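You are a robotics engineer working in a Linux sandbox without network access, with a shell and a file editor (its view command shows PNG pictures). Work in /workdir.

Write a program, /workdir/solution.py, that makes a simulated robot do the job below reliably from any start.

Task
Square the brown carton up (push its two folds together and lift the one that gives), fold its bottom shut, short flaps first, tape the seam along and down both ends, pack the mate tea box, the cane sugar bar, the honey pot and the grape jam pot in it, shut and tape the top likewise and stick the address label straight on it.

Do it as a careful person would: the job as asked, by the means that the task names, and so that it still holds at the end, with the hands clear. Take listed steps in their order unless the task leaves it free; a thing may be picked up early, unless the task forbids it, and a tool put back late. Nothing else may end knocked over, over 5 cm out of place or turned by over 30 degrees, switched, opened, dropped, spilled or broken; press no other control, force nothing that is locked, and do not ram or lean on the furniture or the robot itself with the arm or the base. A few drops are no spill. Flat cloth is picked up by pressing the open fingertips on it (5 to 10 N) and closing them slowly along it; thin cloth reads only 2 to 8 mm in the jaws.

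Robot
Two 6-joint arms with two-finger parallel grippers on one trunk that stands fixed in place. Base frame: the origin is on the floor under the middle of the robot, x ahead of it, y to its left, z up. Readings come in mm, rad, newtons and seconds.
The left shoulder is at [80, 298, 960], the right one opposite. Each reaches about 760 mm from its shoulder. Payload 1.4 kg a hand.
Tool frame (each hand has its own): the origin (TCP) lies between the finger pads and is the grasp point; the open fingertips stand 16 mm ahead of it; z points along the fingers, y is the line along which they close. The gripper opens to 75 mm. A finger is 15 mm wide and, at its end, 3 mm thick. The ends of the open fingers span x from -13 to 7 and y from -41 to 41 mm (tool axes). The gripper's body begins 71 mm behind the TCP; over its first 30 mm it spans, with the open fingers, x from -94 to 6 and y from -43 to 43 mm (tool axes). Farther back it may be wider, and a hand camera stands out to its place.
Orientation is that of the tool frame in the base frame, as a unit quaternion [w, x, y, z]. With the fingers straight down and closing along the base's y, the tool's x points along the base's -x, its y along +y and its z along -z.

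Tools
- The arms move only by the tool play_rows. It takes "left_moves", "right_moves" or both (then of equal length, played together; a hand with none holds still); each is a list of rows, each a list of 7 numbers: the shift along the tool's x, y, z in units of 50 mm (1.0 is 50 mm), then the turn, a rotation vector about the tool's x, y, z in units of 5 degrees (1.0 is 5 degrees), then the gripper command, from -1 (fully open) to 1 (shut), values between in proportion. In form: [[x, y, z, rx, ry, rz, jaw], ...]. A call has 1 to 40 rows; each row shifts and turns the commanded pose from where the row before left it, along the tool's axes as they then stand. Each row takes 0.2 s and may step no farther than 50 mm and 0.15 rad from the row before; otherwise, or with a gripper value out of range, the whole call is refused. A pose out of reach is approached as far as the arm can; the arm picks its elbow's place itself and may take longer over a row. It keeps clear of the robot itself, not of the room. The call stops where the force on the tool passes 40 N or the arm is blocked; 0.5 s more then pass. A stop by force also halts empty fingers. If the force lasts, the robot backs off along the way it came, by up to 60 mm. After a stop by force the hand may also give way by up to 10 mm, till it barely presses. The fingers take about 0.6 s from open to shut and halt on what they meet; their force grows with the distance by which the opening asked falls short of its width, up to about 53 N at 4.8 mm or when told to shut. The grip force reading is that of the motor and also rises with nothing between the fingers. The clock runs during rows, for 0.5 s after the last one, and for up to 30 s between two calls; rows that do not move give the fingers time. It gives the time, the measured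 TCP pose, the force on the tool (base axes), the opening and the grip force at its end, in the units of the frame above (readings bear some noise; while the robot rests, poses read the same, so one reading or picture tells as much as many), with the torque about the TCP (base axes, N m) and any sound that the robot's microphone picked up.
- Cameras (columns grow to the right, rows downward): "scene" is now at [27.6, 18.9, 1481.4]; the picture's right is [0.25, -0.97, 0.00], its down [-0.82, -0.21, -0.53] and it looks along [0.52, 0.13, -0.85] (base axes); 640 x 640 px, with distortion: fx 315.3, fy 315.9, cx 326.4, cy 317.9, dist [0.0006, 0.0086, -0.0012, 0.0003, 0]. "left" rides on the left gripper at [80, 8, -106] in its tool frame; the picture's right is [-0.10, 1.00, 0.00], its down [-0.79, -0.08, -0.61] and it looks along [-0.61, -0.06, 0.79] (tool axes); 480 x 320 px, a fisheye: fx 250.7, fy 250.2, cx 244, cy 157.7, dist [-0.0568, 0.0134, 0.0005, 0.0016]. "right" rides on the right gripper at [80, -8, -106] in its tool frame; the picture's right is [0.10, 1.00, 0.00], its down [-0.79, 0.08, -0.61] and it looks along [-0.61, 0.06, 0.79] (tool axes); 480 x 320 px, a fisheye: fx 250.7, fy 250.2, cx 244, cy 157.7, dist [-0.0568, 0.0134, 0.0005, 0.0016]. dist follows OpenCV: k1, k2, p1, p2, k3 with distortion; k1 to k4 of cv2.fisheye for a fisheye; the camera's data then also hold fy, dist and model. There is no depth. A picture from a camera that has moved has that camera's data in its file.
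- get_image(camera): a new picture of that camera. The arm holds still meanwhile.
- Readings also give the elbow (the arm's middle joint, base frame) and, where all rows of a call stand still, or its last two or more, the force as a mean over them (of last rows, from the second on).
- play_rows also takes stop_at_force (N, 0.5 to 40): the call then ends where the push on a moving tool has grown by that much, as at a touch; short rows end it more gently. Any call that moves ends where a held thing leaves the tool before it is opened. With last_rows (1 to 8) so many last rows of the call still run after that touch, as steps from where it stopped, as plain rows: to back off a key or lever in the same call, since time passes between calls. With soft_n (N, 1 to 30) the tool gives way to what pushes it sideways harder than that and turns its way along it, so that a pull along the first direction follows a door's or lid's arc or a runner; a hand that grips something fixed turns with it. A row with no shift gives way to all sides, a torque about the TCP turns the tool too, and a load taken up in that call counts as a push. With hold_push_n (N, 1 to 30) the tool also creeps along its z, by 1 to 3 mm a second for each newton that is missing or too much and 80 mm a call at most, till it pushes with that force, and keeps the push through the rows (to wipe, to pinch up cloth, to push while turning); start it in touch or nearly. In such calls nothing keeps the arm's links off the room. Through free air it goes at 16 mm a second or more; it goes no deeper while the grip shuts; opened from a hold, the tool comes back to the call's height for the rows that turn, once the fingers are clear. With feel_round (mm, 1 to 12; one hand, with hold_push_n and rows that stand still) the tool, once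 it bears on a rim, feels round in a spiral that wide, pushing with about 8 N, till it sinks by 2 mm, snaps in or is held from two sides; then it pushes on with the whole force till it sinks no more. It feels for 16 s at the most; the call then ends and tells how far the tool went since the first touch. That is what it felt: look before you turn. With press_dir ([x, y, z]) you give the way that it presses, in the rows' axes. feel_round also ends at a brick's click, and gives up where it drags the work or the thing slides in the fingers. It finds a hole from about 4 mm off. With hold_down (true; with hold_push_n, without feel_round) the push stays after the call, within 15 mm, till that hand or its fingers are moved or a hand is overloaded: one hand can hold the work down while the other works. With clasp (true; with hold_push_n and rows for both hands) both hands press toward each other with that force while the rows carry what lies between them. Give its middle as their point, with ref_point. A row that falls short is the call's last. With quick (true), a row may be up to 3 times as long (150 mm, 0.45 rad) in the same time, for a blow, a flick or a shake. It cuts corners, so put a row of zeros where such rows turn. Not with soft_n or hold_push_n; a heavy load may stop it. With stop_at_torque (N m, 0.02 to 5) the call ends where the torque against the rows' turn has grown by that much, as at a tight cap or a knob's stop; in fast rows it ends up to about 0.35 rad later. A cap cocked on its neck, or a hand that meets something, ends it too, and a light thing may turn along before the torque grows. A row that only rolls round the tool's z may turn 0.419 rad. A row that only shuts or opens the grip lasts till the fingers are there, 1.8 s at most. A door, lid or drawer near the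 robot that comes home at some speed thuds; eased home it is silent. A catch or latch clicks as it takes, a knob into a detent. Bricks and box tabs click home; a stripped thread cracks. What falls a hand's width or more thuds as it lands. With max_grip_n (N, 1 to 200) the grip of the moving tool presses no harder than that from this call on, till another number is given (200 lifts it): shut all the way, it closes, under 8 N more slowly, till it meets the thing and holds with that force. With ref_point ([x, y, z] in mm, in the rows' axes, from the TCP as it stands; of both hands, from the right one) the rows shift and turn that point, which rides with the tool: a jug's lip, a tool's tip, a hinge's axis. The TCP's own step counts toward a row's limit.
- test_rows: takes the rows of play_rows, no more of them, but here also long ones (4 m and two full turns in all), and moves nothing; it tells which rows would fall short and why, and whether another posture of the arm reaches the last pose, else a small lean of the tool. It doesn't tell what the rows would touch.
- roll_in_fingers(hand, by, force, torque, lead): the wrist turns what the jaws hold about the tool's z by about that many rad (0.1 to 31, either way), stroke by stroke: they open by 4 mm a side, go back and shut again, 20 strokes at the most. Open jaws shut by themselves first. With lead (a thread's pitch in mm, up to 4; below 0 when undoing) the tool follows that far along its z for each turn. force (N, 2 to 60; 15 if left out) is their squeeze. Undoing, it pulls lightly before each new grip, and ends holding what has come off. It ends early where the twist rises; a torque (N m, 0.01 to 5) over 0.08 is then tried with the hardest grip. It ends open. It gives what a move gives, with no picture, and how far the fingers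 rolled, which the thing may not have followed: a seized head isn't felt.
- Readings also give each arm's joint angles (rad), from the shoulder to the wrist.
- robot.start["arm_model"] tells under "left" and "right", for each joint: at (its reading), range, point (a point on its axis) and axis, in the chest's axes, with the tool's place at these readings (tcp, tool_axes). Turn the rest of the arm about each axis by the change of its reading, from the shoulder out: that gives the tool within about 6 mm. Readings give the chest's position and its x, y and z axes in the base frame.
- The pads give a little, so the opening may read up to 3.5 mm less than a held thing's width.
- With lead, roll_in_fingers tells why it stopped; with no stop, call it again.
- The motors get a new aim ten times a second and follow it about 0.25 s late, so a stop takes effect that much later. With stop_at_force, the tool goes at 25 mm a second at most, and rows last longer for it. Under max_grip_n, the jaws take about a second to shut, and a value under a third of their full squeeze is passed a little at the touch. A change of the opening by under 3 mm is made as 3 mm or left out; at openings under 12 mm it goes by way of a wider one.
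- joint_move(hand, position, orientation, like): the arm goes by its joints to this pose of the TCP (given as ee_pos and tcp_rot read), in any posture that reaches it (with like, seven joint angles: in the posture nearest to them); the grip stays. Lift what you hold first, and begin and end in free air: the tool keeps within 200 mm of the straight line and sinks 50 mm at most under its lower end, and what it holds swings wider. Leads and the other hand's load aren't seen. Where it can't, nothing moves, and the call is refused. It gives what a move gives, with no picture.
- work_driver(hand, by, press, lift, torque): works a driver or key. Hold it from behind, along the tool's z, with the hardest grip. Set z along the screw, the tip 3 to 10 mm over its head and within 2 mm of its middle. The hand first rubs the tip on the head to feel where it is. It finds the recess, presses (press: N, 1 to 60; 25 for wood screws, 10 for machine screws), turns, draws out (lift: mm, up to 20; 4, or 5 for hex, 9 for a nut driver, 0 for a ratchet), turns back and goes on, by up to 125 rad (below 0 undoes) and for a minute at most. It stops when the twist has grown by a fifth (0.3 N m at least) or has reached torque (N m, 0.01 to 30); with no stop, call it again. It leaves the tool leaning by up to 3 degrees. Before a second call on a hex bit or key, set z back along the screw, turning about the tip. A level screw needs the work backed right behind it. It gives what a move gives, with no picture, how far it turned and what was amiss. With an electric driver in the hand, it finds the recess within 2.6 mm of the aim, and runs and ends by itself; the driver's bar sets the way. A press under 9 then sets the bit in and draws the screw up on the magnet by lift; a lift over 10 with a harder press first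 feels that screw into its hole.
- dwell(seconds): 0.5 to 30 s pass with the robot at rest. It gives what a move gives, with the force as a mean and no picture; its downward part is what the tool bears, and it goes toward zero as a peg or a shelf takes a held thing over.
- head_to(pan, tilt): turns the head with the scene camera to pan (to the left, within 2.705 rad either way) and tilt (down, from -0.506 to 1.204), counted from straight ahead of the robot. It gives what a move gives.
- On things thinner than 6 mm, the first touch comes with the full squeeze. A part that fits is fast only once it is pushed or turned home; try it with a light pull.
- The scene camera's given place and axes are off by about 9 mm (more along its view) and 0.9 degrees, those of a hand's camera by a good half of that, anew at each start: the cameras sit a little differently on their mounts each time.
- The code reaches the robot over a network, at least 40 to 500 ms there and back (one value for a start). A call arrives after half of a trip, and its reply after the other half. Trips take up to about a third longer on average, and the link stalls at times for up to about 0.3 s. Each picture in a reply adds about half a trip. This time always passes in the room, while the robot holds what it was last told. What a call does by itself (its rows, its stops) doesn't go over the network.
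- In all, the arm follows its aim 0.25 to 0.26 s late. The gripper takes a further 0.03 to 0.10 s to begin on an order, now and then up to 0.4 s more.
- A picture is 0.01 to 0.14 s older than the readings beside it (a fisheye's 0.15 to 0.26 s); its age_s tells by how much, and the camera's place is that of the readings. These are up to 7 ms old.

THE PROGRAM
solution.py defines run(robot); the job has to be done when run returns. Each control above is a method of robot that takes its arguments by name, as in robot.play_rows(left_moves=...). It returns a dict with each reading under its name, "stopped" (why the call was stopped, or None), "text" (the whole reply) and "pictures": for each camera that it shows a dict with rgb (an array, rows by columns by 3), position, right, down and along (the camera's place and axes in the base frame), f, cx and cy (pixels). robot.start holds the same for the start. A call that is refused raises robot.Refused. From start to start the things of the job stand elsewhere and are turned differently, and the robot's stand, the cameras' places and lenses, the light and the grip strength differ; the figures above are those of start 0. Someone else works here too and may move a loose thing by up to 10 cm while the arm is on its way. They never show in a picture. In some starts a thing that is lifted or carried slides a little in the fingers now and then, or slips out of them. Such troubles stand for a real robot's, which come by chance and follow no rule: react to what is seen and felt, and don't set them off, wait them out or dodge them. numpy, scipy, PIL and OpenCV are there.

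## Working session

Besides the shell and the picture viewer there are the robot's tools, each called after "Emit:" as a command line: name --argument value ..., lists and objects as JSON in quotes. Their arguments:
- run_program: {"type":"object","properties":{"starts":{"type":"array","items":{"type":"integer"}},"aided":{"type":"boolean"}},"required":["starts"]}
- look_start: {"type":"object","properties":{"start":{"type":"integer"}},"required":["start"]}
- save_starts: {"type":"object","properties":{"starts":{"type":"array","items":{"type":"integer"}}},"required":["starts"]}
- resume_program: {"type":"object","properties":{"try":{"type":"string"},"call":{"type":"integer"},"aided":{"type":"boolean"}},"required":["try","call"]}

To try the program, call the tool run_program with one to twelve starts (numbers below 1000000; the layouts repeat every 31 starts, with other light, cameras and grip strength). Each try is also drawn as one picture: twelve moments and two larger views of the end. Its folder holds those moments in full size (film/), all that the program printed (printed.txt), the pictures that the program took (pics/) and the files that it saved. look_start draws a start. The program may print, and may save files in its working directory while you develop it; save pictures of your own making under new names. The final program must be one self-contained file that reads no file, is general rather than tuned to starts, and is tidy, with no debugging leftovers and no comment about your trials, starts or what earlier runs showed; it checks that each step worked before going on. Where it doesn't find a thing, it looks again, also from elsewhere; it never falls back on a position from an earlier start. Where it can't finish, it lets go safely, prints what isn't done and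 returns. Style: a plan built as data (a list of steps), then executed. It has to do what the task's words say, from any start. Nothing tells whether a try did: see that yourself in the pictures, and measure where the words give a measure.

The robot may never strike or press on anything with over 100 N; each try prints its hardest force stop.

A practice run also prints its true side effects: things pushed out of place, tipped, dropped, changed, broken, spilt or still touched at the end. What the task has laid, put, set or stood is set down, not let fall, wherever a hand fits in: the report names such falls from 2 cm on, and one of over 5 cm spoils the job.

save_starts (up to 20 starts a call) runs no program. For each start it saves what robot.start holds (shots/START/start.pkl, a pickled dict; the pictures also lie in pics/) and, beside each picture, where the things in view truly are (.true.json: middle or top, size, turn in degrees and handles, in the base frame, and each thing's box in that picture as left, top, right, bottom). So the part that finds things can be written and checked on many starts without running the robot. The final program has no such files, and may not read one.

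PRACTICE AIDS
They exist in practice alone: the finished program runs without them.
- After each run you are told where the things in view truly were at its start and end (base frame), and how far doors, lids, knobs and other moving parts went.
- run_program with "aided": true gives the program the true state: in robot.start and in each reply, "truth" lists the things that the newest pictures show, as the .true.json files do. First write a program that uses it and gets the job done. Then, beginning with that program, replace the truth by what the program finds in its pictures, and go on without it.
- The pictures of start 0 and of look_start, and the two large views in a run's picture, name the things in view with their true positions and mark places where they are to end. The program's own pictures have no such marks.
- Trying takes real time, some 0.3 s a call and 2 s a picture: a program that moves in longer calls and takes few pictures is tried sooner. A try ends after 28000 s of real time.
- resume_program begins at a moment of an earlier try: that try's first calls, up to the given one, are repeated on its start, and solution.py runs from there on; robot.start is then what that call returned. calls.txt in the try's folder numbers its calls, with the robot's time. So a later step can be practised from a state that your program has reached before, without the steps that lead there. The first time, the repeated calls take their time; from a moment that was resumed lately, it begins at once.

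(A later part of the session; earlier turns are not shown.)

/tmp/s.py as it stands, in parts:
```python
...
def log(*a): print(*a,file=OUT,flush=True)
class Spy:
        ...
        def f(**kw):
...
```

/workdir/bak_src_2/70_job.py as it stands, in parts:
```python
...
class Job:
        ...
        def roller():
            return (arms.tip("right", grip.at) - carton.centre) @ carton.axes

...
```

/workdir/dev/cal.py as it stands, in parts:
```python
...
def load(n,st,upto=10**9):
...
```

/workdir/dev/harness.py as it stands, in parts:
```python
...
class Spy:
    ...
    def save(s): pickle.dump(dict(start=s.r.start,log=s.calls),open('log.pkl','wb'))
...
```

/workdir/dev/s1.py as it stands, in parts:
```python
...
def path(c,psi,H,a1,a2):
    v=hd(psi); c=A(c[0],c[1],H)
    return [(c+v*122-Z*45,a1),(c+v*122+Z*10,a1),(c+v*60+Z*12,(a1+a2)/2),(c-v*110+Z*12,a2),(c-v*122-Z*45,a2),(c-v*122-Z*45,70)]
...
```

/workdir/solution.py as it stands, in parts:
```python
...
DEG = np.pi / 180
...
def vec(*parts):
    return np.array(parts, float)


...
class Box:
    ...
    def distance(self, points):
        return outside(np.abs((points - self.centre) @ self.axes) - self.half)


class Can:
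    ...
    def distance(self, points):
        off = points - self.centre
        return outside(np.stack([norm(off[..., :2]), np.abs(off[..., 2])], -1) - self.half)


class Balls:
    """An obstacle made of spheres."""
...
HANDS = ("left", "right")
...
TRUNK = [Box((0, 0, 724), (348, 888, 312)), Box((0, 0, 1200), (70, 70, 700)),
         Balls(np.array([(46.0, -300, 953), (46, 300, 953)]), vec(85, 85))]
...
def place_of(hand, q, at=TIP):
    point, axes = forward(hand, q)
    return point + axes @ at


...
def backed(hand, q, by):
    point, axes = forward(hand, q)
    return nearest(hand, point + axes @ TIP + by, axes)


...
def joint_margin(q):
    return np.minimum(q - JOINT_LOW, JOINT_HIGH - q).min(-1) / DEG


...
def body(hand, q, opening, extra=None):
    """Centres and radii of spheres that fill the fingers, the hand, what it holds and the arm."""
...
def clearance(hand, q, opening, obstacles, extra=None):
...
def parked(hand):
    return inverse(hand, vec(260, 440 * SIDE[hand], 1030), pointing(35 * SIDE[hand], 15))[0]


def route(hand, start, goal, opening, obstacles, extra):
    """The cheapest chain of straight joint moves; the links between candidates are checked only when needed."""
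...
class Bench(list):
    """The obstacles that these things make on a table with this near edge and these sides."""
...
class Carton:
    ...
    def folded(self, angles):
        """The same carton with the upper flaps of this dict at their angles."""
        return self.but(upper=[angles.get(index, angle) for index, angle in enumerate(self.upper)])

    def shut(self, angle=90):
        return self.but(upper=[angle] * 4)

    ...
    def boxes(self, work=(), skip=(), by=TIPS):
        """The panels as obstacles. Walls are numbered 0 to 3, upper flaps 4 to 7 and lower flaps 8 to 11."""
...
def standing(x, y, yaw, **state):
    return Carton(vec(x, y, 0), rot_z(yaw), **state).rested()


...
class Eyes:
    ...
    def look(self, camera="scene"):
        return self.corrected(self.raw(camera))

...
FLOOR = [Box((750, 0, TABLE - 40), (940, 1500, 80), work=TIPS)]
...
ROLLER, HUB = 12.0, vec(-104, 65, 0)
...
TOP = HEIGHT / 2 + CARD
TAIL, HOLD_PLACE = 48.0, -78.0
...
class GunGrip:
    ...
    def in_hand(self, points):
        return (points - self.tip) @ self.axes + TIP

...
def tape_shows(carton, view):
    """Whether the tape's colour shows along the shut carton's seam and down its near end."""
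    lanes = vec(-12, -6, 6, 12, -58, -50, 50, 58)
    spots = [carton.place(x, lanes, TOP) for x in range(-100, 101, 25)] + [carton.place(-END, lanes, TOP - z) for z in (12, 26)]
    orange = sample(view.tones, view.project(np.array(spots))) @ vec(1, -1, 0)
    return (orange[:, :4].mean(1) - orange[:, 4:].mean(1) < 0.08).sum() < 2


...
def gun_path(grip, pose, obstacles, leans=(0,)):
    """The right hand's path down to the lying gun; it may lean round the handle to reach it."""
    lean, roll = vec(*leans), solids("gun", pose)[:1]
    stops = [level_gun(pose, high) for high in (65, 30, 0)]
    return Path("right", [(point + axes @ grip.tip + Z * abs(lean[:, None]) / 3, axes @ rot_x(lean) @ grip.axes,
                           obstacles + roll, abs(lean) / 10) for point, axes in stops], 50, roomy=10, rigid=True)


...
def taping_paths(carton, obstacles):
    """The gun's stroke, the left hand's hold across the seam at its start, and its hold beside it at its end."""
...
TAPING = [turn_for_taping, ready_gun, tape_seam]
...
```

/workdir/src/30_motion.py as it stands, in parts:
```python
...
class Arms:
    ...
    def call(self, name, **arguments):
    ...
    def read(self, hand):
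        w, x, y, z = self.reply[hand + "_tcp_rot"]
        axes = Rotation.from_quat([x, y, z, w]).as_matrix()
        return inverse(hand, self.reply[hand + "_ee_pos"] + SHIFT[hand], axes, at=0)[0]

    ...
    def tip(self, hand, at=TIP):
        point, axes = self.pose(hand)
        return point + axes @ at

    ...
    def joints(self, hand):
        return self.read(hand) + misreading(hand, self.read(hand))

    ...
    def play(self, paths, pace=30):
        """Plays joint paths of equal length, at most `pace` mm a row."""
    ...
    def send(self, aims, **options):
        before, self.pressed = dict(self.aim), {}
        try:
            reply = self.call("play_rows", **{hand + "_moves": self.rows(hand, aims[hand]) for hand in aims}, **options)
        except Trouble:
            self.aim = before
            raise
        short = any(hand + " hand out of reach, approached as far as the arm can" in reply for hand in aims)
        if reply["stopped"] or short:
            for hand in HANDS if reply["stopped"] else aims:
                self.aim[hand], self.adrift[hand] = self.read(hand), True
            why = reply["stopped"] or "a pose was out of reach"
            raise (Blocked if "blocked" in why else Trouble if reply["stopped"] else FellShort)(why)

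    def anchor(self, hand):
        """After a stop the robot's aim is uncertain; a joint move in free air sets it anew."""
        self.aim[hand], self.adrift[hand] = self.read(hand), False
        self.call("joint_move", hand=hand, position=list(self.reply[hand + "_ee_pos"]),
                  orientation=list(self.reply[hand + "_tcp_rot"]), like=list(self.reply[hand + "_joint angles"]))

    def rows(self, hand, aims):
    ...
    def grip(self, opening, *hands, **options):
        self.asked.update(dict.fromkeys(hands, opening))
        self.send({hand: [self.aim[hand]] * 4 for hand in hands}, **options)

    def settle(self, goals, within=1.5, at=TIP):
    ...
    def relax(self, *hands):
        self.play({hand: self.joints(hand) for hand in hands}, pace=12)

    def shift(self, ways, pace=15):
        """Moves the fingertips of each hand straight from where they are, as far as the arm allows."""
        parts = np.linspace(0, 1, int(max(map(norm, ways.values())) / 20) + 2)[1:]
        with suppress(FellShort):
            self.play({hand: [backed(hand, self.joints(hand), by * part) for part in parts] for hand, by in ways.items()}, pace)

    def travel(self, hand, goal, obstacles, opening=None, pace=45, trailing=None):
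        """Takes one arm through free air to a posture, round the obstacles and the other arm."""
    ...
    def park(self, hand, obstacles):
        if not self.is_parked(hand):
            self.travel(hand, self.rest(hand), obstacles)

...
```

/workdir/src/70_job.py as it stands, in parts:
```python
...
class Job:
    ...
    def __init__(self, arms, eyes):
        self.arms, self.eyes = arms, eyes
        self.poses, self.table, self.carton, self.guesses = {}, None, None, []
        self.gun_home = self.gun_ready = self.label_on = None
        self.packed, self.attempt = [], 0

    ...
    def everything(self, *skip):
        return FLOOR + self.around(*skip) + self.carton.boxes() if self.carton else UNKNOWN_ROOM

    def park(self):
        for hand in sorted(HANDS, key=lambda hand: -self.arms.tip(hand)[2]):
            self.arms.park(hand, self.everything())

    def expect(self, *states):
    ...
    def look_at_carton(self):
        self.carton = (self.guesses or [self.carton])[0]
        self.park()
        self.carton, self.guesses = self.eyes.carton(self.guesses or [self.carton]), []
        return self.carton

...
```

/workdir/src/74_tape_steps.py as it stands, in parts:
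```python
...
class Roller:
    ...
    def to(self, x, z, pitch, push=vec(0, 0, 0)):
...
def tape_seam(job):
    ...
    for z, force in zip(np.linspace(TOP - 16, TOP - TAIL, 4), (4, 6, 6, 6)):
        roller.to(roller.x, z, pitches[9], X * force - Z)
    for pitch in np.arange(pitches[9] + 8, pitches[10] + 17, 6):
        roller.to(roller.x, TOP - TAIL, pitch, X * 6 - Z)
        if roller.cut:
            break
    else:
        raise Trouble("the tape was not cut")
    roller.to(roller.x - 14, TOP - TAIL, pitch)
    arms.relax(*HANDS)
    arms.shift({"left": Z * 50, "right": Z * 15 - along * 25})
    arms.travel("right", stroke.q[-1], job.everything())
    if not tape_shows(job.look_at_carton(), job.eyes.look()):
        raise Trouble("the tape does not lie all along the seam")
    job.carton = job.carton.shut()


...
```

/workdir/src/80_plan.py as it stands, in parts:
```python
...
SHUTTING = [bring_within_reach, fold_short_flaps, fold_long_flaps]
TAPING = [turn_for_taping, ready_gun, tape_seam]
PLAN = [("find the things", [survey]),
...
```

```bash
cd /workdir; ls runs/122_start208/film | tail -8; ls runs/122_start208/pics | tail -6; grep -n "TRUNK" -A3 src/20_arm.py | head -20; sed -n 1,58p src/20_arm.py; python3 - <<'EOF'
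import re
def durs(r):
    L=[l.split() for l in open(f'/workdir/runs/{r}/calls.txt')]
    L=[l for l in L if l[0].isdigit()]
    return [(int(b[0]),round(float(b[1])-float(a[1]),1),b[3][:3]) for a,b in zip(L,L[1:])]
for r in ('122_start208','122_start227','122_start217','122_start200','122_start225'):
    d=durs(r); im=[i for i,x in enumerate(d) if x[2]=='get']+[len(d)]
    for a,b in zip(im,im[1:]):
        if b-a>34: print(r,d[a][0],' '.join(str(x[1])+('' if x[2]=='pla' else x[2]) for x in d[a+1:b]))
EOF
```

```text
04_493s.png
05_652s.png
06_771s.png
07_872s.png
08_943s.png
09_1036s.png
10_1084s.png
11_1199s.png
545_scene.json
545_scene.png
562_scene.json
562_scene.png
564_scene.json
564_scene.png
13:TRUNK = [Box((0, 0, 724), (348, 888, 312)), Box((0, 0, 1200), (70, 70, 700)),
14-         Balls(np.array([(46.0, -300, 953), (46, 300, 953)]), vec(85, 85))]
15-
16-FINGER_BALLS = np.array([(x, y, z, r) for xs, y, z, r in (
--
156:    for part in TRUNK:
157-        least = np.minimum(least, (part.distance(centres) - radii)[..., :-2].min(-1))
158-    return least
159-
# ---------------------------------------------------------------- arm model

HANDS = ("left", "right")
SIDE = {"left": 1, "right": -1}
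OTHER = {"left": "right", "right": "left"}
UPPER_ARM, FOREARM, FOREARM_BEND, WRIST_LINK = 264.0, np.hypot(245, 60), np.arctan2(60, 245), 74.0
WRIST_TO_TCP = vec(44, 0, 166.3)
JOINT_LOW = vec(-2.58, -1.535, 0.035, -1.535, -1.535, -2.059)
JOINT_HIGH = vec(2.58, 2.059, 3.054, 1.535, 1.535, 2.059)
STIFFNESS = vec(80, 80, 80, 10, 10, 10)
TIP = vec(-3, 0, 16)
FULL_OPENING = 75.0
TRUNK = [Box((0, 0, 724), (348, 888, 312)), Box((0, 0, 1200), (70, 70, 700)),
         Balls(np.array([(46.0, -300, 953), (46, 300, 953)]), vec(85, 85))]

FINGER_BALLS = np.array([(x, y, z, r) for xs, y, z, r in (
    ((-9, 3), 2, 12, 3.5), ((-17, -8, 1), 4, -4, 6), ((-27, -15, -2), 7, -25, 9), ((-40, -22, -7), 13, -52, 14))
    for x in xs], float)
PALM_BALLS = np.array([(x, y, -82, 14) for x in (-80, -55, -30, -8) for y in (-31, 0, 31)] + [
    (-44, 0, -110, 30), (-44, 0, -140, 30), (-44, 0, -170, 32), (0, 0, -131, 10), (20, 0, -128, 10), (40, 0, -125, 10),
    (60, 0, -122, 10), (90, 0, -116, 20)], float)
TIPS, FINGERS = 4, 2 * len(FINGER_BALLS)


# The joints truly stand off their readings by OFFSET, and each arm's base by SHIFT; set_offset gives both.
OFFSET = {hand: np.zeros(6) for hand in HANDS}
SHIFT = {hand: np.zeros(3) for hand in HANDS}
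HOME = vec(0, 25, 85, 70, 0, 0) * DEG


def set_offset(hand, offset):
    """The arm is mounted so that its offsets do not move the tool in the home posture."""
    OFFSET[hand], SHIFT[hand] = offset, forward(hand, HOME)[0] - forward(hand, HOME + offset)[0]


def misreading(hand, q):
    """How far the joints are from their readings, with what the links bend more than in the home posture."""
    def levers(q):
        (shoulder, elbow, wrist, centre), (base, _, _, axes) = links(hand, q)
        return (centre + axes @ vec(10, 0, 66) - np.array([shoulder, elbow, wrist])) @ base[:, 0]

    return OFFSET[hand] + np.r_[0, (levers(q) - levers(HOME)) * vec(3, -2, 6) * DEG / 1000, 0, 0]


def arm_base(hand):
    return vec(60, 300 * SIDE[hand], 960) + SHIFT[hand]


def links(hand, q):
    """Shoulder, elbow, wrist and wrist centre, and the frames after joints 1, 4, 5 and 6."""
    q = np.asarray(q, float) / DEG
    base = rot_z(q[..., 0])
    shoulder = arm_base(hand) + base @ vec(20, 0, 0)
    elbow = shoulder + base @ rot_y(q[..., 1]) @ vec(0, 0, UPPER_ARM)
    fore = base @ rot_y(q[..., 1] + q[..., 2] - 90)
    wrist = elbow + fore @ vec(245, 0, 60)
    pitched = fore @ rot_y(q[..., 3])
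    centre = wrist + pitched @ vec(WRIST_LINK, 0, 0)
122_start208 235 3.0 1.8 1.8 2.0 1.2 1.0 1.1 2.4 1.4 1.8 1.0 2.4 1.2 1.4 1.4 1.7 2.2 3.2 3.5 3.6 3.4 2.4 5.1 3.0 2.2 2.0 1.2 1.6 1.7 1.3 1.3 1.2 1.8 1.4 2.2 1.9 1.8 1.5 9.4 2.8 3.5
122_start208 518 3.0 1.8 1.8 2.0 1.2 1.1 1.0 2.4 1.4 1.6 1.1 2.6 1.2 1.4 1.7 1.5 2.3 3.2 3.4 3.6 3.2 2.0 3.5 2.5 2.2 2.0 1.2 1.4 1.8 1.4 1.4 1.1 1.9 1.4 2.4 1.2 1.8 1.4 2.4 0.8 0.8 0.8 0.8 0.9
122_start227 50 1.6 1.0 0.9 1.6 1.0 3.3 1.6 2.1 1.8 1.6 1.0 1.2 1.1 1.1 1.8 2.0 5.9 3.0 1.8 2.0 1.0 0.9 2.3 1.9 1.4 2.8 0.9 1.0 1.0 1.0 1.8 1.8 1.6 2.2 1.8 2.5 2.2 2.2 2.4 2.6 3.0
122_start227 181 3.3 2.2 2.0 2.5 1.5 1.2 1.2 2.6 1.6 2.0 1.2 2.8 1.6 1.6 1.5 1.8 2.4 3.4 3.6 3.8 3.6 2.4 5.2 2.8 2.4 2.2 1.4 1.8 1.8 1.7 1.2 1.1 1.9 1.6 2.3 1.8 2.0 1.8 9.4 3.1 3.6
122_start227 466 3.2 2.2 2.4 2.3 1.4 1.2 1.1 2.6 1.6 1.8 1.2 2.8 1.6 1.6 1.6 1.7 2.8 3.3 3.8 3.9 3.2 2.1 5.3 2.7 2.4 2.2 1.4 2.0 2.0 1.4 1.6 1.1 1.8 1.6 2.4 1.4 2.0 1.6 9.4 3.6
122_start227 553 1.2 1.0 1.0 0.9 1.4 1.0 0.9 1.0 1.4 1.0 0.9 1.0 1.0 1.2 1.0 1.0 1.1 0.9 1.2 1.0 1.0 1.0 0.9 1.2 3.9 1.6 1.2 2.7 1.8 5.2 1.6 2.4 5.8 4.0
122_start217 72 1.2 0.9 0.9 1.5 0.9 3.0 1.5 1.9 1.5 1.5 0.8 1.1 0.9 1.1 1.7 1.8 6.2 1.9 1.7 1.9 0.9 2.1 1.9 1.3 2.6 0.9 0.9 1.1 2.0 1.9 1.9 1.7 1.7 2.0 2.3 2.1 2.3 2.9 2.8
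122_start217 202 3.1 2.5 1.9 2.1 1.3 1.1 1.1 2.5 1.5 2.1 1.3 2.7 1.5 1.6 1.5 1.6 2.3 3.2 3.4 3.7 3.9 3.1 5.1 3.1 2.3 2.3 1.3 1.7 1.8 1.3 1.3 1.3 1.8 1.5 2.1 1.7 1.9 1.6 10.5 2.8 3.5
122_start217 456 3.2 2.1 1.9 2.0 1.5 1.1 1.1 2.5 1.4 2.0 1.3 3.1 1.7 1.9 2.0 1.6 2.3 3.1 3.5 3.5 3.3 2.3 4.9 2.9 2.2 2.1 1.3 1.7 1.7 1.7 1.4 1.5 2.1 1.9 2.7 1.9 1.9 1.5 10.4 2.8 3.5
122_start200 93 1.2 0.8 1.5 0.8 2.4 1.3 1.8 2.0 1.4 0.8 1.0 0.7 1.0 1.6 1.7 5.9 2.2 1.5 1.8 0.8 2.0 1.8 1.3 2.6 1.0 1.0 0.9 1.1 1.0 4.0 1.6 1.3 1.4 1.5 2.2 2.0 2.0 2.2 2.8 2.2
122_start200 223 3.0 2.2 1.8 2.0 1.1 1.0 1.0 2.3 1.4 1.8 1.0 2.4 1.3 1.4 1.4 1.5 2.2 3.0 3.4 4.0 3.8 3.0 5.0 2.8 2.3 2.2 1.1 1.4 1.6 1.1 1.2 1.2 1.8 1.4 2.1 1.6 1.8 1.4 9.4 2.6 3.4
122_start200 484 2.9 1.9 1.8 2.0 1.4 0.9 1.0 2.4 1.4 1.6 1.1 3.0 1.6 1.8 1.7 1.7 2.2 2.8 3.5 3.4 3.0 1.9 4.8 2.6 2.2 2.2 1.2 1.7 1.6 1.4 0.9 1.0 1.6 1.4 2.4 1.6 1.8 1.4 10.0 3.0 3.2
122_start225 71 1.4 0.8 0.8 1.4 2.5 1.4 1.6 4.3 1.4 0.8 1.0 0.8 1.1 1.6 1.8 6.5 3.4 1.4 1.9 1.0 2.0 1.8 1.2 2.6 0.9 0.8 0.8 0.8 1.8 1.6 1.5 1.6 1.6 2.2 2.2 2.1 2.3 2.5 3.1
122_start225 200 3.2 1.8 1.9 2.0 1.3 1.0 1.0 2.5 1.4 1.8 1.1 2.7 1.4 1.4 1.4 1.7 2.2 3.1 3.4 3.6 3.4 2.5 5.1 2.6 2.2 2.0 1.3 1.4 1.6 1.5 1.2 1.2 1.8 1.5 2.2 1.6 1.9 1.4 9.5 2.8 3.4
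122_start225 490 3.1 2.0 1.8 2.0 1.3 1.0 1.0 2.7 1.4 1.6 1.0 2.7 1.2 1.4 1.4 1.6 2.2 3.1 3.4 3.6 3.2 2.3 5.0 2.5 2.2 1.8 1.2 1.4 1.9 1.4 1.2 1.0 1.8 1.4 2.7 1.3 1.9 1.2 10.1 1.7 3.5
```

```bash
cd /workdir; grep -H -A2 "SHORT" runs/1[01]*/out.txt | cut -c1-230 | tail -40; cat > /tmp/t208.py <<'EOF'
import sys; sys.path.insert(0,'/workdir')
from solution import *
np.set_printoptions(precision=0,suppress=True,linewidth=170)
c=standing(456,-13,-29,lower=[90]*4).folded({0:90,1:90,2:40,3:48})
b=Bench({'label':vec(636,203,-2)},*(None,)*0) if 0 else []
cost,stroke,across,beside=taping_paths(c.shut(),FLOOR)
print(cost,'stroke',stroke.q[-1]/DEG,'beside',beside.q[0]/DEG)
w=gun_path(TAPING_GRIP,vec(524,-520,41),FLOOR).q[0]; print('waiting',w/DEG)
for name,ql in (('beside',beside.q[0]),('parked',parked('left'))):
    ob=FLOOR+c.boxes()+[Balls(*body('left',ql,0))]
    r=route('right',stroke.q[-1],w,22,ob,TAPING_GRIP.balls)
    print(name,r/DEG)
    P=np.vstack([stroke.q[-1],r]); 
    for a,b in zip(P,P[1:]):
        for q in np.linspace(a,b,9):
            cen,rad=body('right',q,22)
            print(q/DEG,'hub',place_of('right',q,TAPING_GRIP.in_hand(HUB)),'margin %.0f'%joint_margin(q),'trunk',[round((p.distance(cen)-rad)[:-2].min()) for p in TRUNK],'left %.0f'%(ob[-1].distance(cen)-rad).min())
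EOF
OMP_NUM_THREADS=1 python3 /tmp/t208.py
```

```text
runs/116_start2/out.txt:#113 SHORT left  row 6 (row 6: the arm would meet the robot's body; short by 6.0 mm and 0.0 rad)
runs/116_start2/out.txt-#113 TROUBLE square the carton up: a pose was out of reach [('shift', 542), ('_p', 2776), ('play', 465), ('send', 502)]
runs/116_start2/out.txt:#116 SHORT left  row 1 (row 1: the arm would meet the robot's body; short by 8.0 mm and 0.0 rad)
runs/116_start2/out.txt-#116 TROUBLE square the carton up: a pose was out of reach [('shift', 542), ('_p', 2776), ('play', 465), ('send', 502)]
runs/116_start2/out.txt:#119 SHORT left  row 1 (row 1: the arm would meet the robot's body; short by 8.0 mm and 0.0 rad)
runs/116_start2/out.txt-#119 TROUBLE square the carton up: a pose was out of reach [('shift', 542), ('_p', 2776), ('play', 465), ('send', 502)]
runs/116_start2/out.txt:#122 SHORT left  row 1 (row 1: the arm would meet the robot's body; short by 8.0 mm and 0.0 rad)
runs/116_start2/out.txt-#122 TROUBLE square the carton up: a pose was out of reach [('shift', 542), ('_p', 2776), ('play', 465), ('send', 502)]
runs/116_start2/out.txt:#125 SHORT left  row 1 (row 1: the arm would meet the robot's body; short by 8.0 mm and 0.0 rad)
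runs/116_start2/out.txt-#125 TROUBLE square the carton up: a pose was out of reach [('shift', 542), ('_p', 2776), ('play', 465), ('send', 502)]
runs/116_start2/out.txt:#128 SHORT left  row 1 (row 1: the arm would meet the robot's body; short by 8.0 mm and 0.0 rad)
runs/116_start2/out.txt-#128 TROUBLE free the hands: a pose was out of reach [('shift', 542), ('_p', 2776), ('play', 465), ('send', 502)]
runs/116_start2/out.txt-GAVE UP square the carton up
--
runs/117_start134/out.txt:#561 SHORT right row 17 (row 17: the arm would meet the other arm; short by 4.0 mm and 0.0 rad)
runs/117_start134/out.txt-#561 TROUBLE stick the label on: a pose was out of reach [('stick_label', 2521), ('_p', 2786), ('play', 470), ('send', 507)]
runs/117_start134/out.txt:#567 SHORT right row 4 (row 4: the arm would meet the other arm; short by 9.0 mm and 0.0 rad)
runs/117_start134/out.txt-== #570 free_hands done t=1284 cpu 0
runs/117_start134/out.txt-#571 LOOK FAILED 104/0.24 104/0.24 85/0.12 55/-0.11 C[450 -40 792] yaw 143 up [ 0  0 57] corner 90 U[90 90 90 90] L[90 90 90 90]
3.3399381881735786 stroke [ 74.  -7. 133. -28. -18. -33.] beside [-28.  48.  53.  79.  -0. -89.]
waiting [-43.  61.  48.  70.  10.  97.]
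beside [[ 50. -28. 119.  -5.   7. -29.]
 [ 12.  18.  74.  19. -36.  16.]
 [-43.  61.  48.  70.  10.  97.]]
[ 74.  -7. 133. -28. -18. -33.] hub [ 316.   65. 1009.] margin 42 trunk [110, 65, 119] left 55
[ 71. -10. 132. -25. -15. -32.] hub [ 328.   59. 1030.] margin 43 trunk [131, 77, 121] left 42
[ 68. -12. 130. -22. -12. -32.] hub [ 339.   52. 1051.] margin 45 trunk [152, 89, 122] left 38
[ 65. -15. 128. -19.  -9. -31.] hub [ 349.   42. 1073.] margin 47 trunk [173, 101, 123] left 37
[ 62. -18. 126. -16.  -6. -31.] hub [ 357.   31. 1094.] margin 49 trunk [193, 112, 124] left 46
[ 59. -20. 124. -14.  -3. -31.] hub [ 364.   19. 1116.] margin 51 trunk [213, 124, 125] left 57
[ 56. -23. 122. -11.   0. -30.] hub [ 369.    5. 1137.] margin 52 trunk [231, 135, 125] left 71
[ 53. -25. 121.  -8.   4. -30.] hub [ 372.  -10. 1158.] margin 54 trunk [249, 146, 125] left 92
[ 50. -28. 119.  -5.   7. -29.] hub [ 372.  -26. 1179.] margin 56 trunk [263, 157, 123] left 115
[ 50. -28. 119.  -5.   7. -29.] hub [ 372.  -26. 1179.] margin 56 trunk [263, 157, 123] left 115
[ 45. -22. 113.  -2.   1. -24.] hub [ 409.  -49. 1167.] margin 62 trunk [270, 166, 126] left 104
[ 41. -17. 108.   1.  -4. -18.] hub [ 442.  -76. 1154.] margin 67 trunk [276, 179, 129] left 99
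[ 36. -11. 102.   4.  -9. -12.] hub [ 472. -105. 1140.] margin 73 trunk [283, 190, 132] left 100
[ 31.  -5.  97.   7. -15.  -7.] hub [ 499. -137. 1127.] margin 73 trunk [292, 198, 135] left 117
[ 27.   1.  91.  10. -20.  -1.] hub [ 523. -171. 1112.] margin 68 trunk [294, 204, 138] left 115
[ 22.   6.  85.  13. -25.   5.] hub [ 545. -208. 1098.] margin 63 trunk [292, 207, 142] left 120
[ 17.  12.  80.  16. -31.  11.] hub [ 564. -248. 1082.] margin 57 trunk [288, 211, 145] left 134
[ 12.  18.  74.  19. -36.  16.] hub [ 579. -290. 1066.] margin 52 trunk [281, 223, 148] left 157
[ 12.  18.  74.  19. -36.  16.] hub [ 579. -290. 1066.] margin 52 trunk [281, 223, 148] left 157
[  6.  23.  71.  26. -30.  26.] hub [ 587. -317. 1019.] margin 58 trunk [273, 243, 150] left 178
[ -1.  29.  68.  32. -24.  36.] hub [ 586. -344.  975.] margin 56 trunk [263, 268, 153] left 206
[ -8.  34.  64.  38. -19.  46.] hub [ 580. -370.  937.] margin 50 trunk [253, 296, 155] left 238
[-15.  40.  61.  45. -13.  56.] hub [ 570. -396.  906.] margin 43 trunk [242, 326, 157] left 276
[-22.  45.  58.  51.  -7.  66.] hub [ 559. -421.  881.] margin 37 trunk [228, 355, 158] left 318
[-29.  50.  54.  57.  -2.  76.] hub [ 549. -449.  862.] margin 31 trunk [211, 383, 159] left 334
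[-36.  56.  51.  64.   4.  87.] hub [ 537. -482.  847.] margin 24 trunk [192, 409, 159] left 348
[-43.  61.  48.  70.  10.  97.] hub [ 524. -520.  834.] margin 18 trunk [170, 433, 159] left 364
parked [[ 12.  18.  74.  19. -36.  16.]
 [-43.  61.  48.  70.  10.  97.]]
[ 74.  -7. 133. -28. -18. -33.] hub [ 316.   65. 1009.] margin 42 trunk [110, 65, 119] left 178
[ 66.  -4. 126. -22. -20. -27.] hub [ 364.   41. 1014.] margin 49 trunk [133, 93, 130] left 208
[ 58.  -1. 119. -16. -23. -20.] hub [ 410.   11. 1020.] margin 56 trunk [161, 121, 137] left 258
[ 51.   2. 111. -10. -25. -14.] hub [ 452.  -26. 1026.] margin 63 trunk [191, 149, 139] left 309
[ 43.   5. 104.  -4. -27.  -8.] hub [ 490.  -69. 1033.] margin 61 trunk [224, 169, 141] left 358
[ 35.   8.  97.   2. -29.  -2.] hub [ 522. -118. 1041.] margin 59 trunk [257, 186, 142] left 402
[ 28.  12.  89.   8. -31.   4.] hub [ 548. -171. 1049.] margin 57 trunk [289, 198, 144] left 438
[ 20.  15.  82.  13. -34.  10.] hub [ 567. -229. 1058.] margin 54 trunk [285, 208, 146] left 463
[ 12.  18.  74.  19. -36.  16.] hub [ 579. -290. 1066.] margin 52 trunk [281, 223, 148] left 476
[ 12.  18.  74.  19. -36.  16.] hub [ 579. -290. 1066.] margin 52 trunk [281, 223, 148] left 476
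[  6.  23.  71.  26. -30.  26.] hub [ 587. -317. 1019.] margin 58 trunk [273, 243, 150] left 492
[ -1.  29.  68.  32. -24.  36.] hub [ 586. -344.  975.] margin 56 trunk [263, 268, 153] left 507
[ -8.  34.  64.  38. -19.  46.] hub [ 580. -370.  937.] margin 50 trunk [253, 296, 155] left 520
[-15.  40.  61.  45. -13.  56.] hub [ 570. -396.  906.] margin 43 trunk [242, 326, 157] left 534
[-22.  45.  58.  51.  -7.  66.] hub [ 559. -421.  881.] margin 37 trunk [228, 355, 158] left 551
[-29.  50.  54.  57.  -2.  76.] hub [ 549. -449.  862.] margin 31 trunk [211, 383, 159] left 568
[-36.  56.  51.  64.   4.  87.] hub [ 537. -482.  847.] margin 24 trunk [192, 409, 159] left 585
[-43.  61.  48.  70.  10.  97.] hub [ 524. -520.  834.] margin 18 trunk [170, 433, 159] left 601
```

```bash
cd /workdir; python3 - <<'EOF'
def rep(p,a,b):
    s=open(p).read(); assert s.count(a)==1,(p,a,s.count(a)); open(p,'w').write(s.replace(a,b))
p='src/30_motion.py'
rep(p,'''        short = any(hand + " hand out of reach, approached as far as the arm can" in reply for hand in aims)
''','''        short = "".join(reply.get(hand + " hand out of reach, approached as far as the arm can", "") for hand in aims)
''')
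rep(p,'''why = reply["stopped"] or "a pose was out of reach"''','''why = reply["stopped"] or "a pose was out of reach in " + short''')
rep(p,'''        """After a stop the robot's aim is uncertain; a joint move in free air sets it anew."""
        self.aim[hand], self.adrift[hand] = self.read(hand), False
        self.call("joint_move", hand=hand, position=list(self.reply[hand + "_ee_pos"]),
                  orientation=list(self.reply[hand + "_tcp_rot"]), like=list(self.reply[hand + "_joint angles"]))
''','''        """After a stop the robot's aim is uncertain; a joint move in free air sets it anew. A refused one is left for later."""
        here = self.read(hand)
        with suppress(Trouble):
            self.call("joint_move", hand=hand, position=list(self.reply[hand + "_ee_pos"]),
                      orientation=list(self.reply[hand + "_tcp_rot"]), like=list(self.reply[hand + "_joint angles"]))
            self.aim[hand], self.adrift[hand] = here, False
''')
rep(p,'''        self.send({hand: [self.aim[hand]] * 4 for hand in hands}, **options)
''','''        with suppress(FellShort):
            self.send({hand: [self.aim[hand]] * 4 for hand in hands}, **options)
''')
rep(p,'''        self.play({hand: self.joints(hand) for hand in hands}, pace=12)
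''','''        with suppress(FellShort):
            self.play({hand: self.joints(hand) for hand in hands}, pace=12)
''')
p='src/70_job.py'
rep(p,'''        for hand in sorted(HANDS, key=lambda hand: -self.arms.tip(hand)[2]):
            self.arms.park(hand, self.everything())
''','''        """Parks the higher hand first, unless the other one is in its way."""
        first, second = sorted(HANDS, key=lambda hand: -self.arms.tip(hand)[2])
        try:
            self.arms.park(first, self.everything())
        except FellShort:
            first, second = second, first
            self.arms.park(first, self.everything())
        self.arms.park(second, self.everything())
''')
rep(p,"self.packed, self.attempt = [], 0","self.packed, self.attempt, self.strip_cut = [], 0, False")
p='src/74_tape_steps.py'
rep(p,'''    roller.to(roller.x - 14, TOP - TAIL, pitch)
    arms.relax(*HANDS)
    arms.shift({"left": Z * 50, "right": Z * 15 - along * 25})
    arms.travel("right", stroke.q[-1], job.everything())
    if not tape_shows(job.look_at_carton(), job.eyes.look()):
''','''    job.strip_cut = True
    roller.to(roller.x - 14, TOP - TAIL, pitch)
    arms.relax(*HANDS)
    arms.shift({"left": Z * 50, "right": Z * 15 - along * 25})
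    with suppress(FellShort):
        arms.travel("right", stroke.q[-1], job.everything())
    arms.park("left", job.everything())


def unless_cut(step):
    """A strip that has been laid and cut off is looked at before another one is begun."""
    return lambda job: job.strip_cut or step(job)


def check_tape(job):
    carton, job.strip_cut = job.look_at_carton(), False
    if not tape_shows(carton, job.eyes.look()):
''')
rep('src/80_plan.py',"TAPING = [turn_for_taping, ready_gun, tape_seam]","TAPING = [*map(unless_cut, (turn_for_taping, ready_gun, tape_seam)), check_tape]")
EOF
cat src/*.py > solution.py; python3 - <<'EOF'
import pickle,glob
for d in ('116_start2','117_start134'):
    L=pickle.load(open(f'/workdir/runs/{d}/log.pkl','rb'))['log']
    for c in L:
        for k,v in c['reply'].items():
            if 'out of reach' in k: print(d,c['n'],repr(k),type(v),repr(v)[:100])
EOF
cat > /tmp/t2.py <<'EOF'
import sys; sys.path.insert(0,'/workdir')
from solution import *
np.set_printoptions(precision=0,suppress=True,linewidth=170)
w=gun_path(TAPING_GRIP,vec(524,-520,41),FLOOR).q[0]
for x,y,yaw in ((456,-13,-29),(446,-16,-29),(450,-15,-28),(447,-18,-33),(447,10,-29),(470,-45,-32),(490,5,-26),(450,-40,-37)):
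  c=standing(x,y,yaw,lower=[90]*4).shut()
  cost,stroke,across,beside=taping_paths(c,FLOOR)
  for qr in (stroke.q[-1],):
    B=Balls(*body('right',qr,22,TAPING_GRIP.balls)); ob=FLOOR+c.boxes()+[B]
    q0=backed('left',beside.q[1],Z*50); P=np.vstack([q0,route('left',q0,parked('left'),0,ob,None)])
    Q=np.vstack([np.linspace(a,b,8) for a,b in zip(P,P[1:])])
    print(x,y,yaw,'%.1f'%cost,beside.q[0]/DEG,len(P),clearance('left',Q,0,[B])[:8],clearance('left',Q,0,c.boxes()).min().round())
  ob=FLOOR+c.boxes()+[Balls(*body('left',parked('left'),0))]
  P=np.vstack([qr,route('right',qr,w,22,ob,TAPING_GRIP.balls)]); Q=np.vstack([np.linspace(a,b,12) for a,b in zip(P,P[1:])])
  print('   right',len(P),clearance('right',Q,22,ob,TAPING_GRIP.balls)[:14])
EOF
OMP_NUM_THREADS=1 python3 /tmp/t2.py
python3 - <<'EOF'
from PIL import Image
import glob
m=Image.new('RGB',(1280,640))
for i,s in enumerate((227,225,217,200)):
    d=f'/workdir/runs/122_start{s}'
    p=sorted(glob.glob(d+'/pics/*_scene.png'))[-1]
    m.paste(Image.open(p).crop((240,220,400,380)).resize((320,320),Image.LANCZOS),(i*320,0))
    m.paste(Image.open(d+'/film.png').crop((120,600,520,1000)).resize((320,320),Image.LANCZOS),(i*320,320))
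m.save('/tmp/m.png')
EOF
```

```text
116_start2 113 'left hand out of reach, approached as far as the arm can' <class 'str'> "row 6 (row 6: the arm would meet the robot's body; short by 6.0 mm and 0.0 rad)"
116_start2 116 'left hand out of reach, approached as far as the arm can' <class 'str'> "row 1 (row 1: the arm would meet the robot's body; short by 8.0 mm and 0.0 rad)"
116_start2 119 'left hand out of reach, approached as far as the arm can' <class 'str'> "row 1 (row 1: the arm would meet the robot's body; short by 8.0 mm and 0.0 rad)"
116_start2 122 'left hand out of reach, approached as far as the arm can' <class 'str'> "row 1 (row 1: the arm would meet the robot's body; short by 8.0 mm and 0.0 rad)"
116_start2 125 'left hand out of reach, approached as far as the arm can' <class 'str'> "row 1 (row 1: the arm would meet the robot's body; short by 8.0 mm and 0.0 rad)"
116_start2 128 'left hand out of reach, approached as far as the arm can' <class 'str'> "row 1 (row 1: the arm would meet the robot's body; short by 8.0 mm and 0.0 rad)"
117_start134 561 'right hand out of reach, approached as far as the arm can' <class 'str'> 'row 17 (row 17: the arm would meet the other arm; short by 4.0 mm and 0.0 rad)'
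117_start134 567 'right hand out of reach, approached as far as the arm can' <class 'str'> 'row 4 (row 4: the arm would meet the other arm; short by 9.0 mm and 0.0 rad)'
456 -13 -29 3.3 [-28.  48.  53.  79.  -0. -89.] 2 [ 20.  39.  55. 104. 132. 142. 137. 118.] 54.0
   right 3 [ 65.  76.  64.  56.  50.  47.  46.  48.  54.  79. 116. 150. 150. 136.]
446 -16 -29 3.1 [-29.  46.  57.  77.  -0. -90.] 2 [ 25.  39.  56. 104. 136. 141. 137. 118.] 54.0
   right 3 [ 60.  77.  65.  57.  52.  49.  48.  49.  56.  81. 119. 151. 151. 136.]
450 -15 -28 3.1 [-29.  46.  57.  77.  -0. -91.] 2 [ 28.  40.  57. 106. 138. 141. 137. 118.] 54.0
   right 3 [ 65.  77.  65.  58.  52.  49.  49.  51.  57.  81. 117. 151. 151. 137.]
447 -18 -33 3.8 [-28.  37.  74.  54.  -1. -86.] 3 [24. 25. 27. 28. 29. 30. 31. 33.] 54.0
   right 3 [ 52.  76.  63.  54.  48.  44.  42.  44.  52.  78. 119. 147. 147. 133.]
447 10 -29 3.7 [-26.  32.  82.  51.  -1. -87.] 3 [33. 34. 35. 36. 37. 38. 40. 42.] 54.0
   right 3 [ 50.  74.  61.  53.  46.  43.  41.  43.  56.  85. 128. 147. 147. 132.]
470 -45 -32 3.5 [-30.  45.  60.  60.  -0. -88.] 3 [ 27.  49.  65.  98. 136. 142. 138. 134.] 54.0
   right 3 [ 81.  78.  65.  58.  53.  50.  49.  51.  55.  71. 100. 137. 137. 137.]
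490 5 -26 3.5 [-24.  41.  67.  57.  -0. -88.] 3 [30. 31. 31. 32. 33. 34. 35. 36.] 54.0
   right 3 [ 87.  74.  61.  53.  47.  44.  44.  46.  51.  71. 103. 146. 146. 135.]
450 -40 -37 4.3 [-30.  34.  85.  32.  -3. -84.] 3 [12. 18. 24. 32. 31. 33. 31. 33.] 53.0
   right 3 [ 56.  77.  63.  54.  48.  44.  42.  43.  48.  72. 109. 147. 147. 132.]
```

View /tmp/m.png

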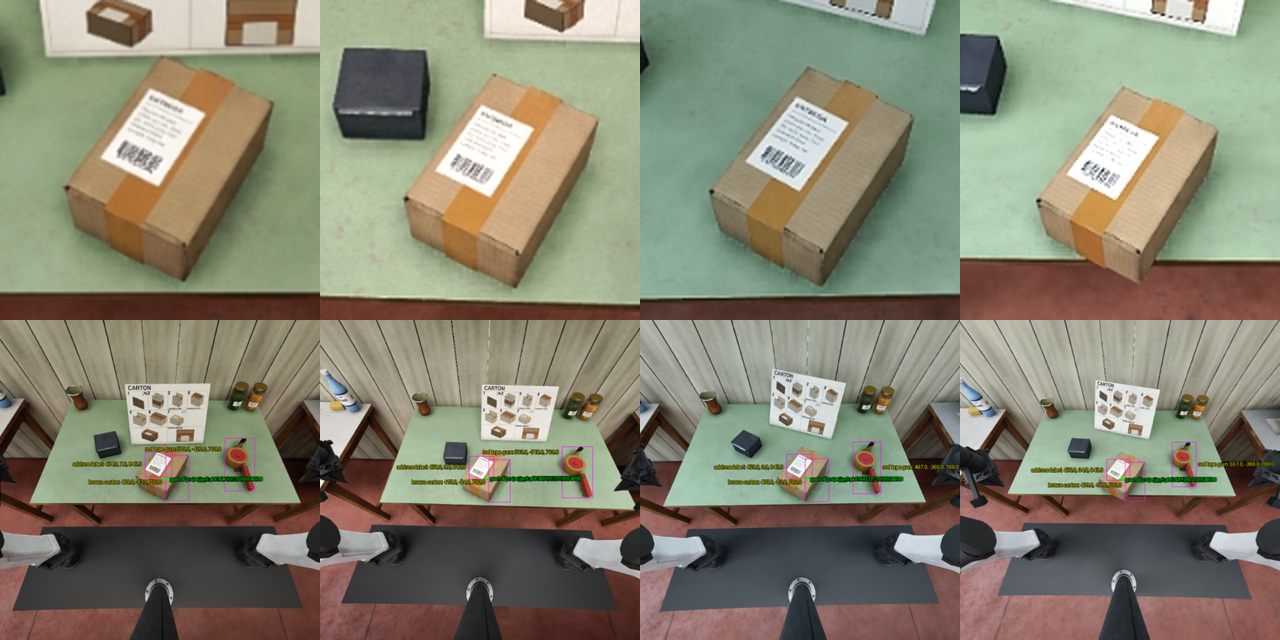

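```bash
cd /workdir; cat src/*.py > solution.py; python3 -c "
import solution as s
class J: strip_cut=True
print([f(J) for f in s.TAPING[:3]], s.TAPING[3].__name__)"; grep -n "def check_tape" -B8 -A8 solution.py; cp solution.py /tmp/v2.py
```

```text
[True, True, True] check_tape
2429-    arms.park("left", job.everything())
2430-
2431-
2432-def unless_cut(step):
2433-    """A strip that has been laid and cut off is looked at before another one is begun."""
2434-    return lambda job: job.strip_cut or step(job)
2435-
2436-
2437:def check_tape(job):
2438-    carton, job.strip_cut = job.look_at_carton(), False
2439-    if not tape_shows(carton, job.eyes.look()):
2440-        raise Trouble("the tape does not lie all along the seam")
2441-    job.carton = job.carton.shut()
2442-
2443-
2444-def note_bottom_taped(job):
2445-    """From here on the carton's upper end is the one that is still open."""
```

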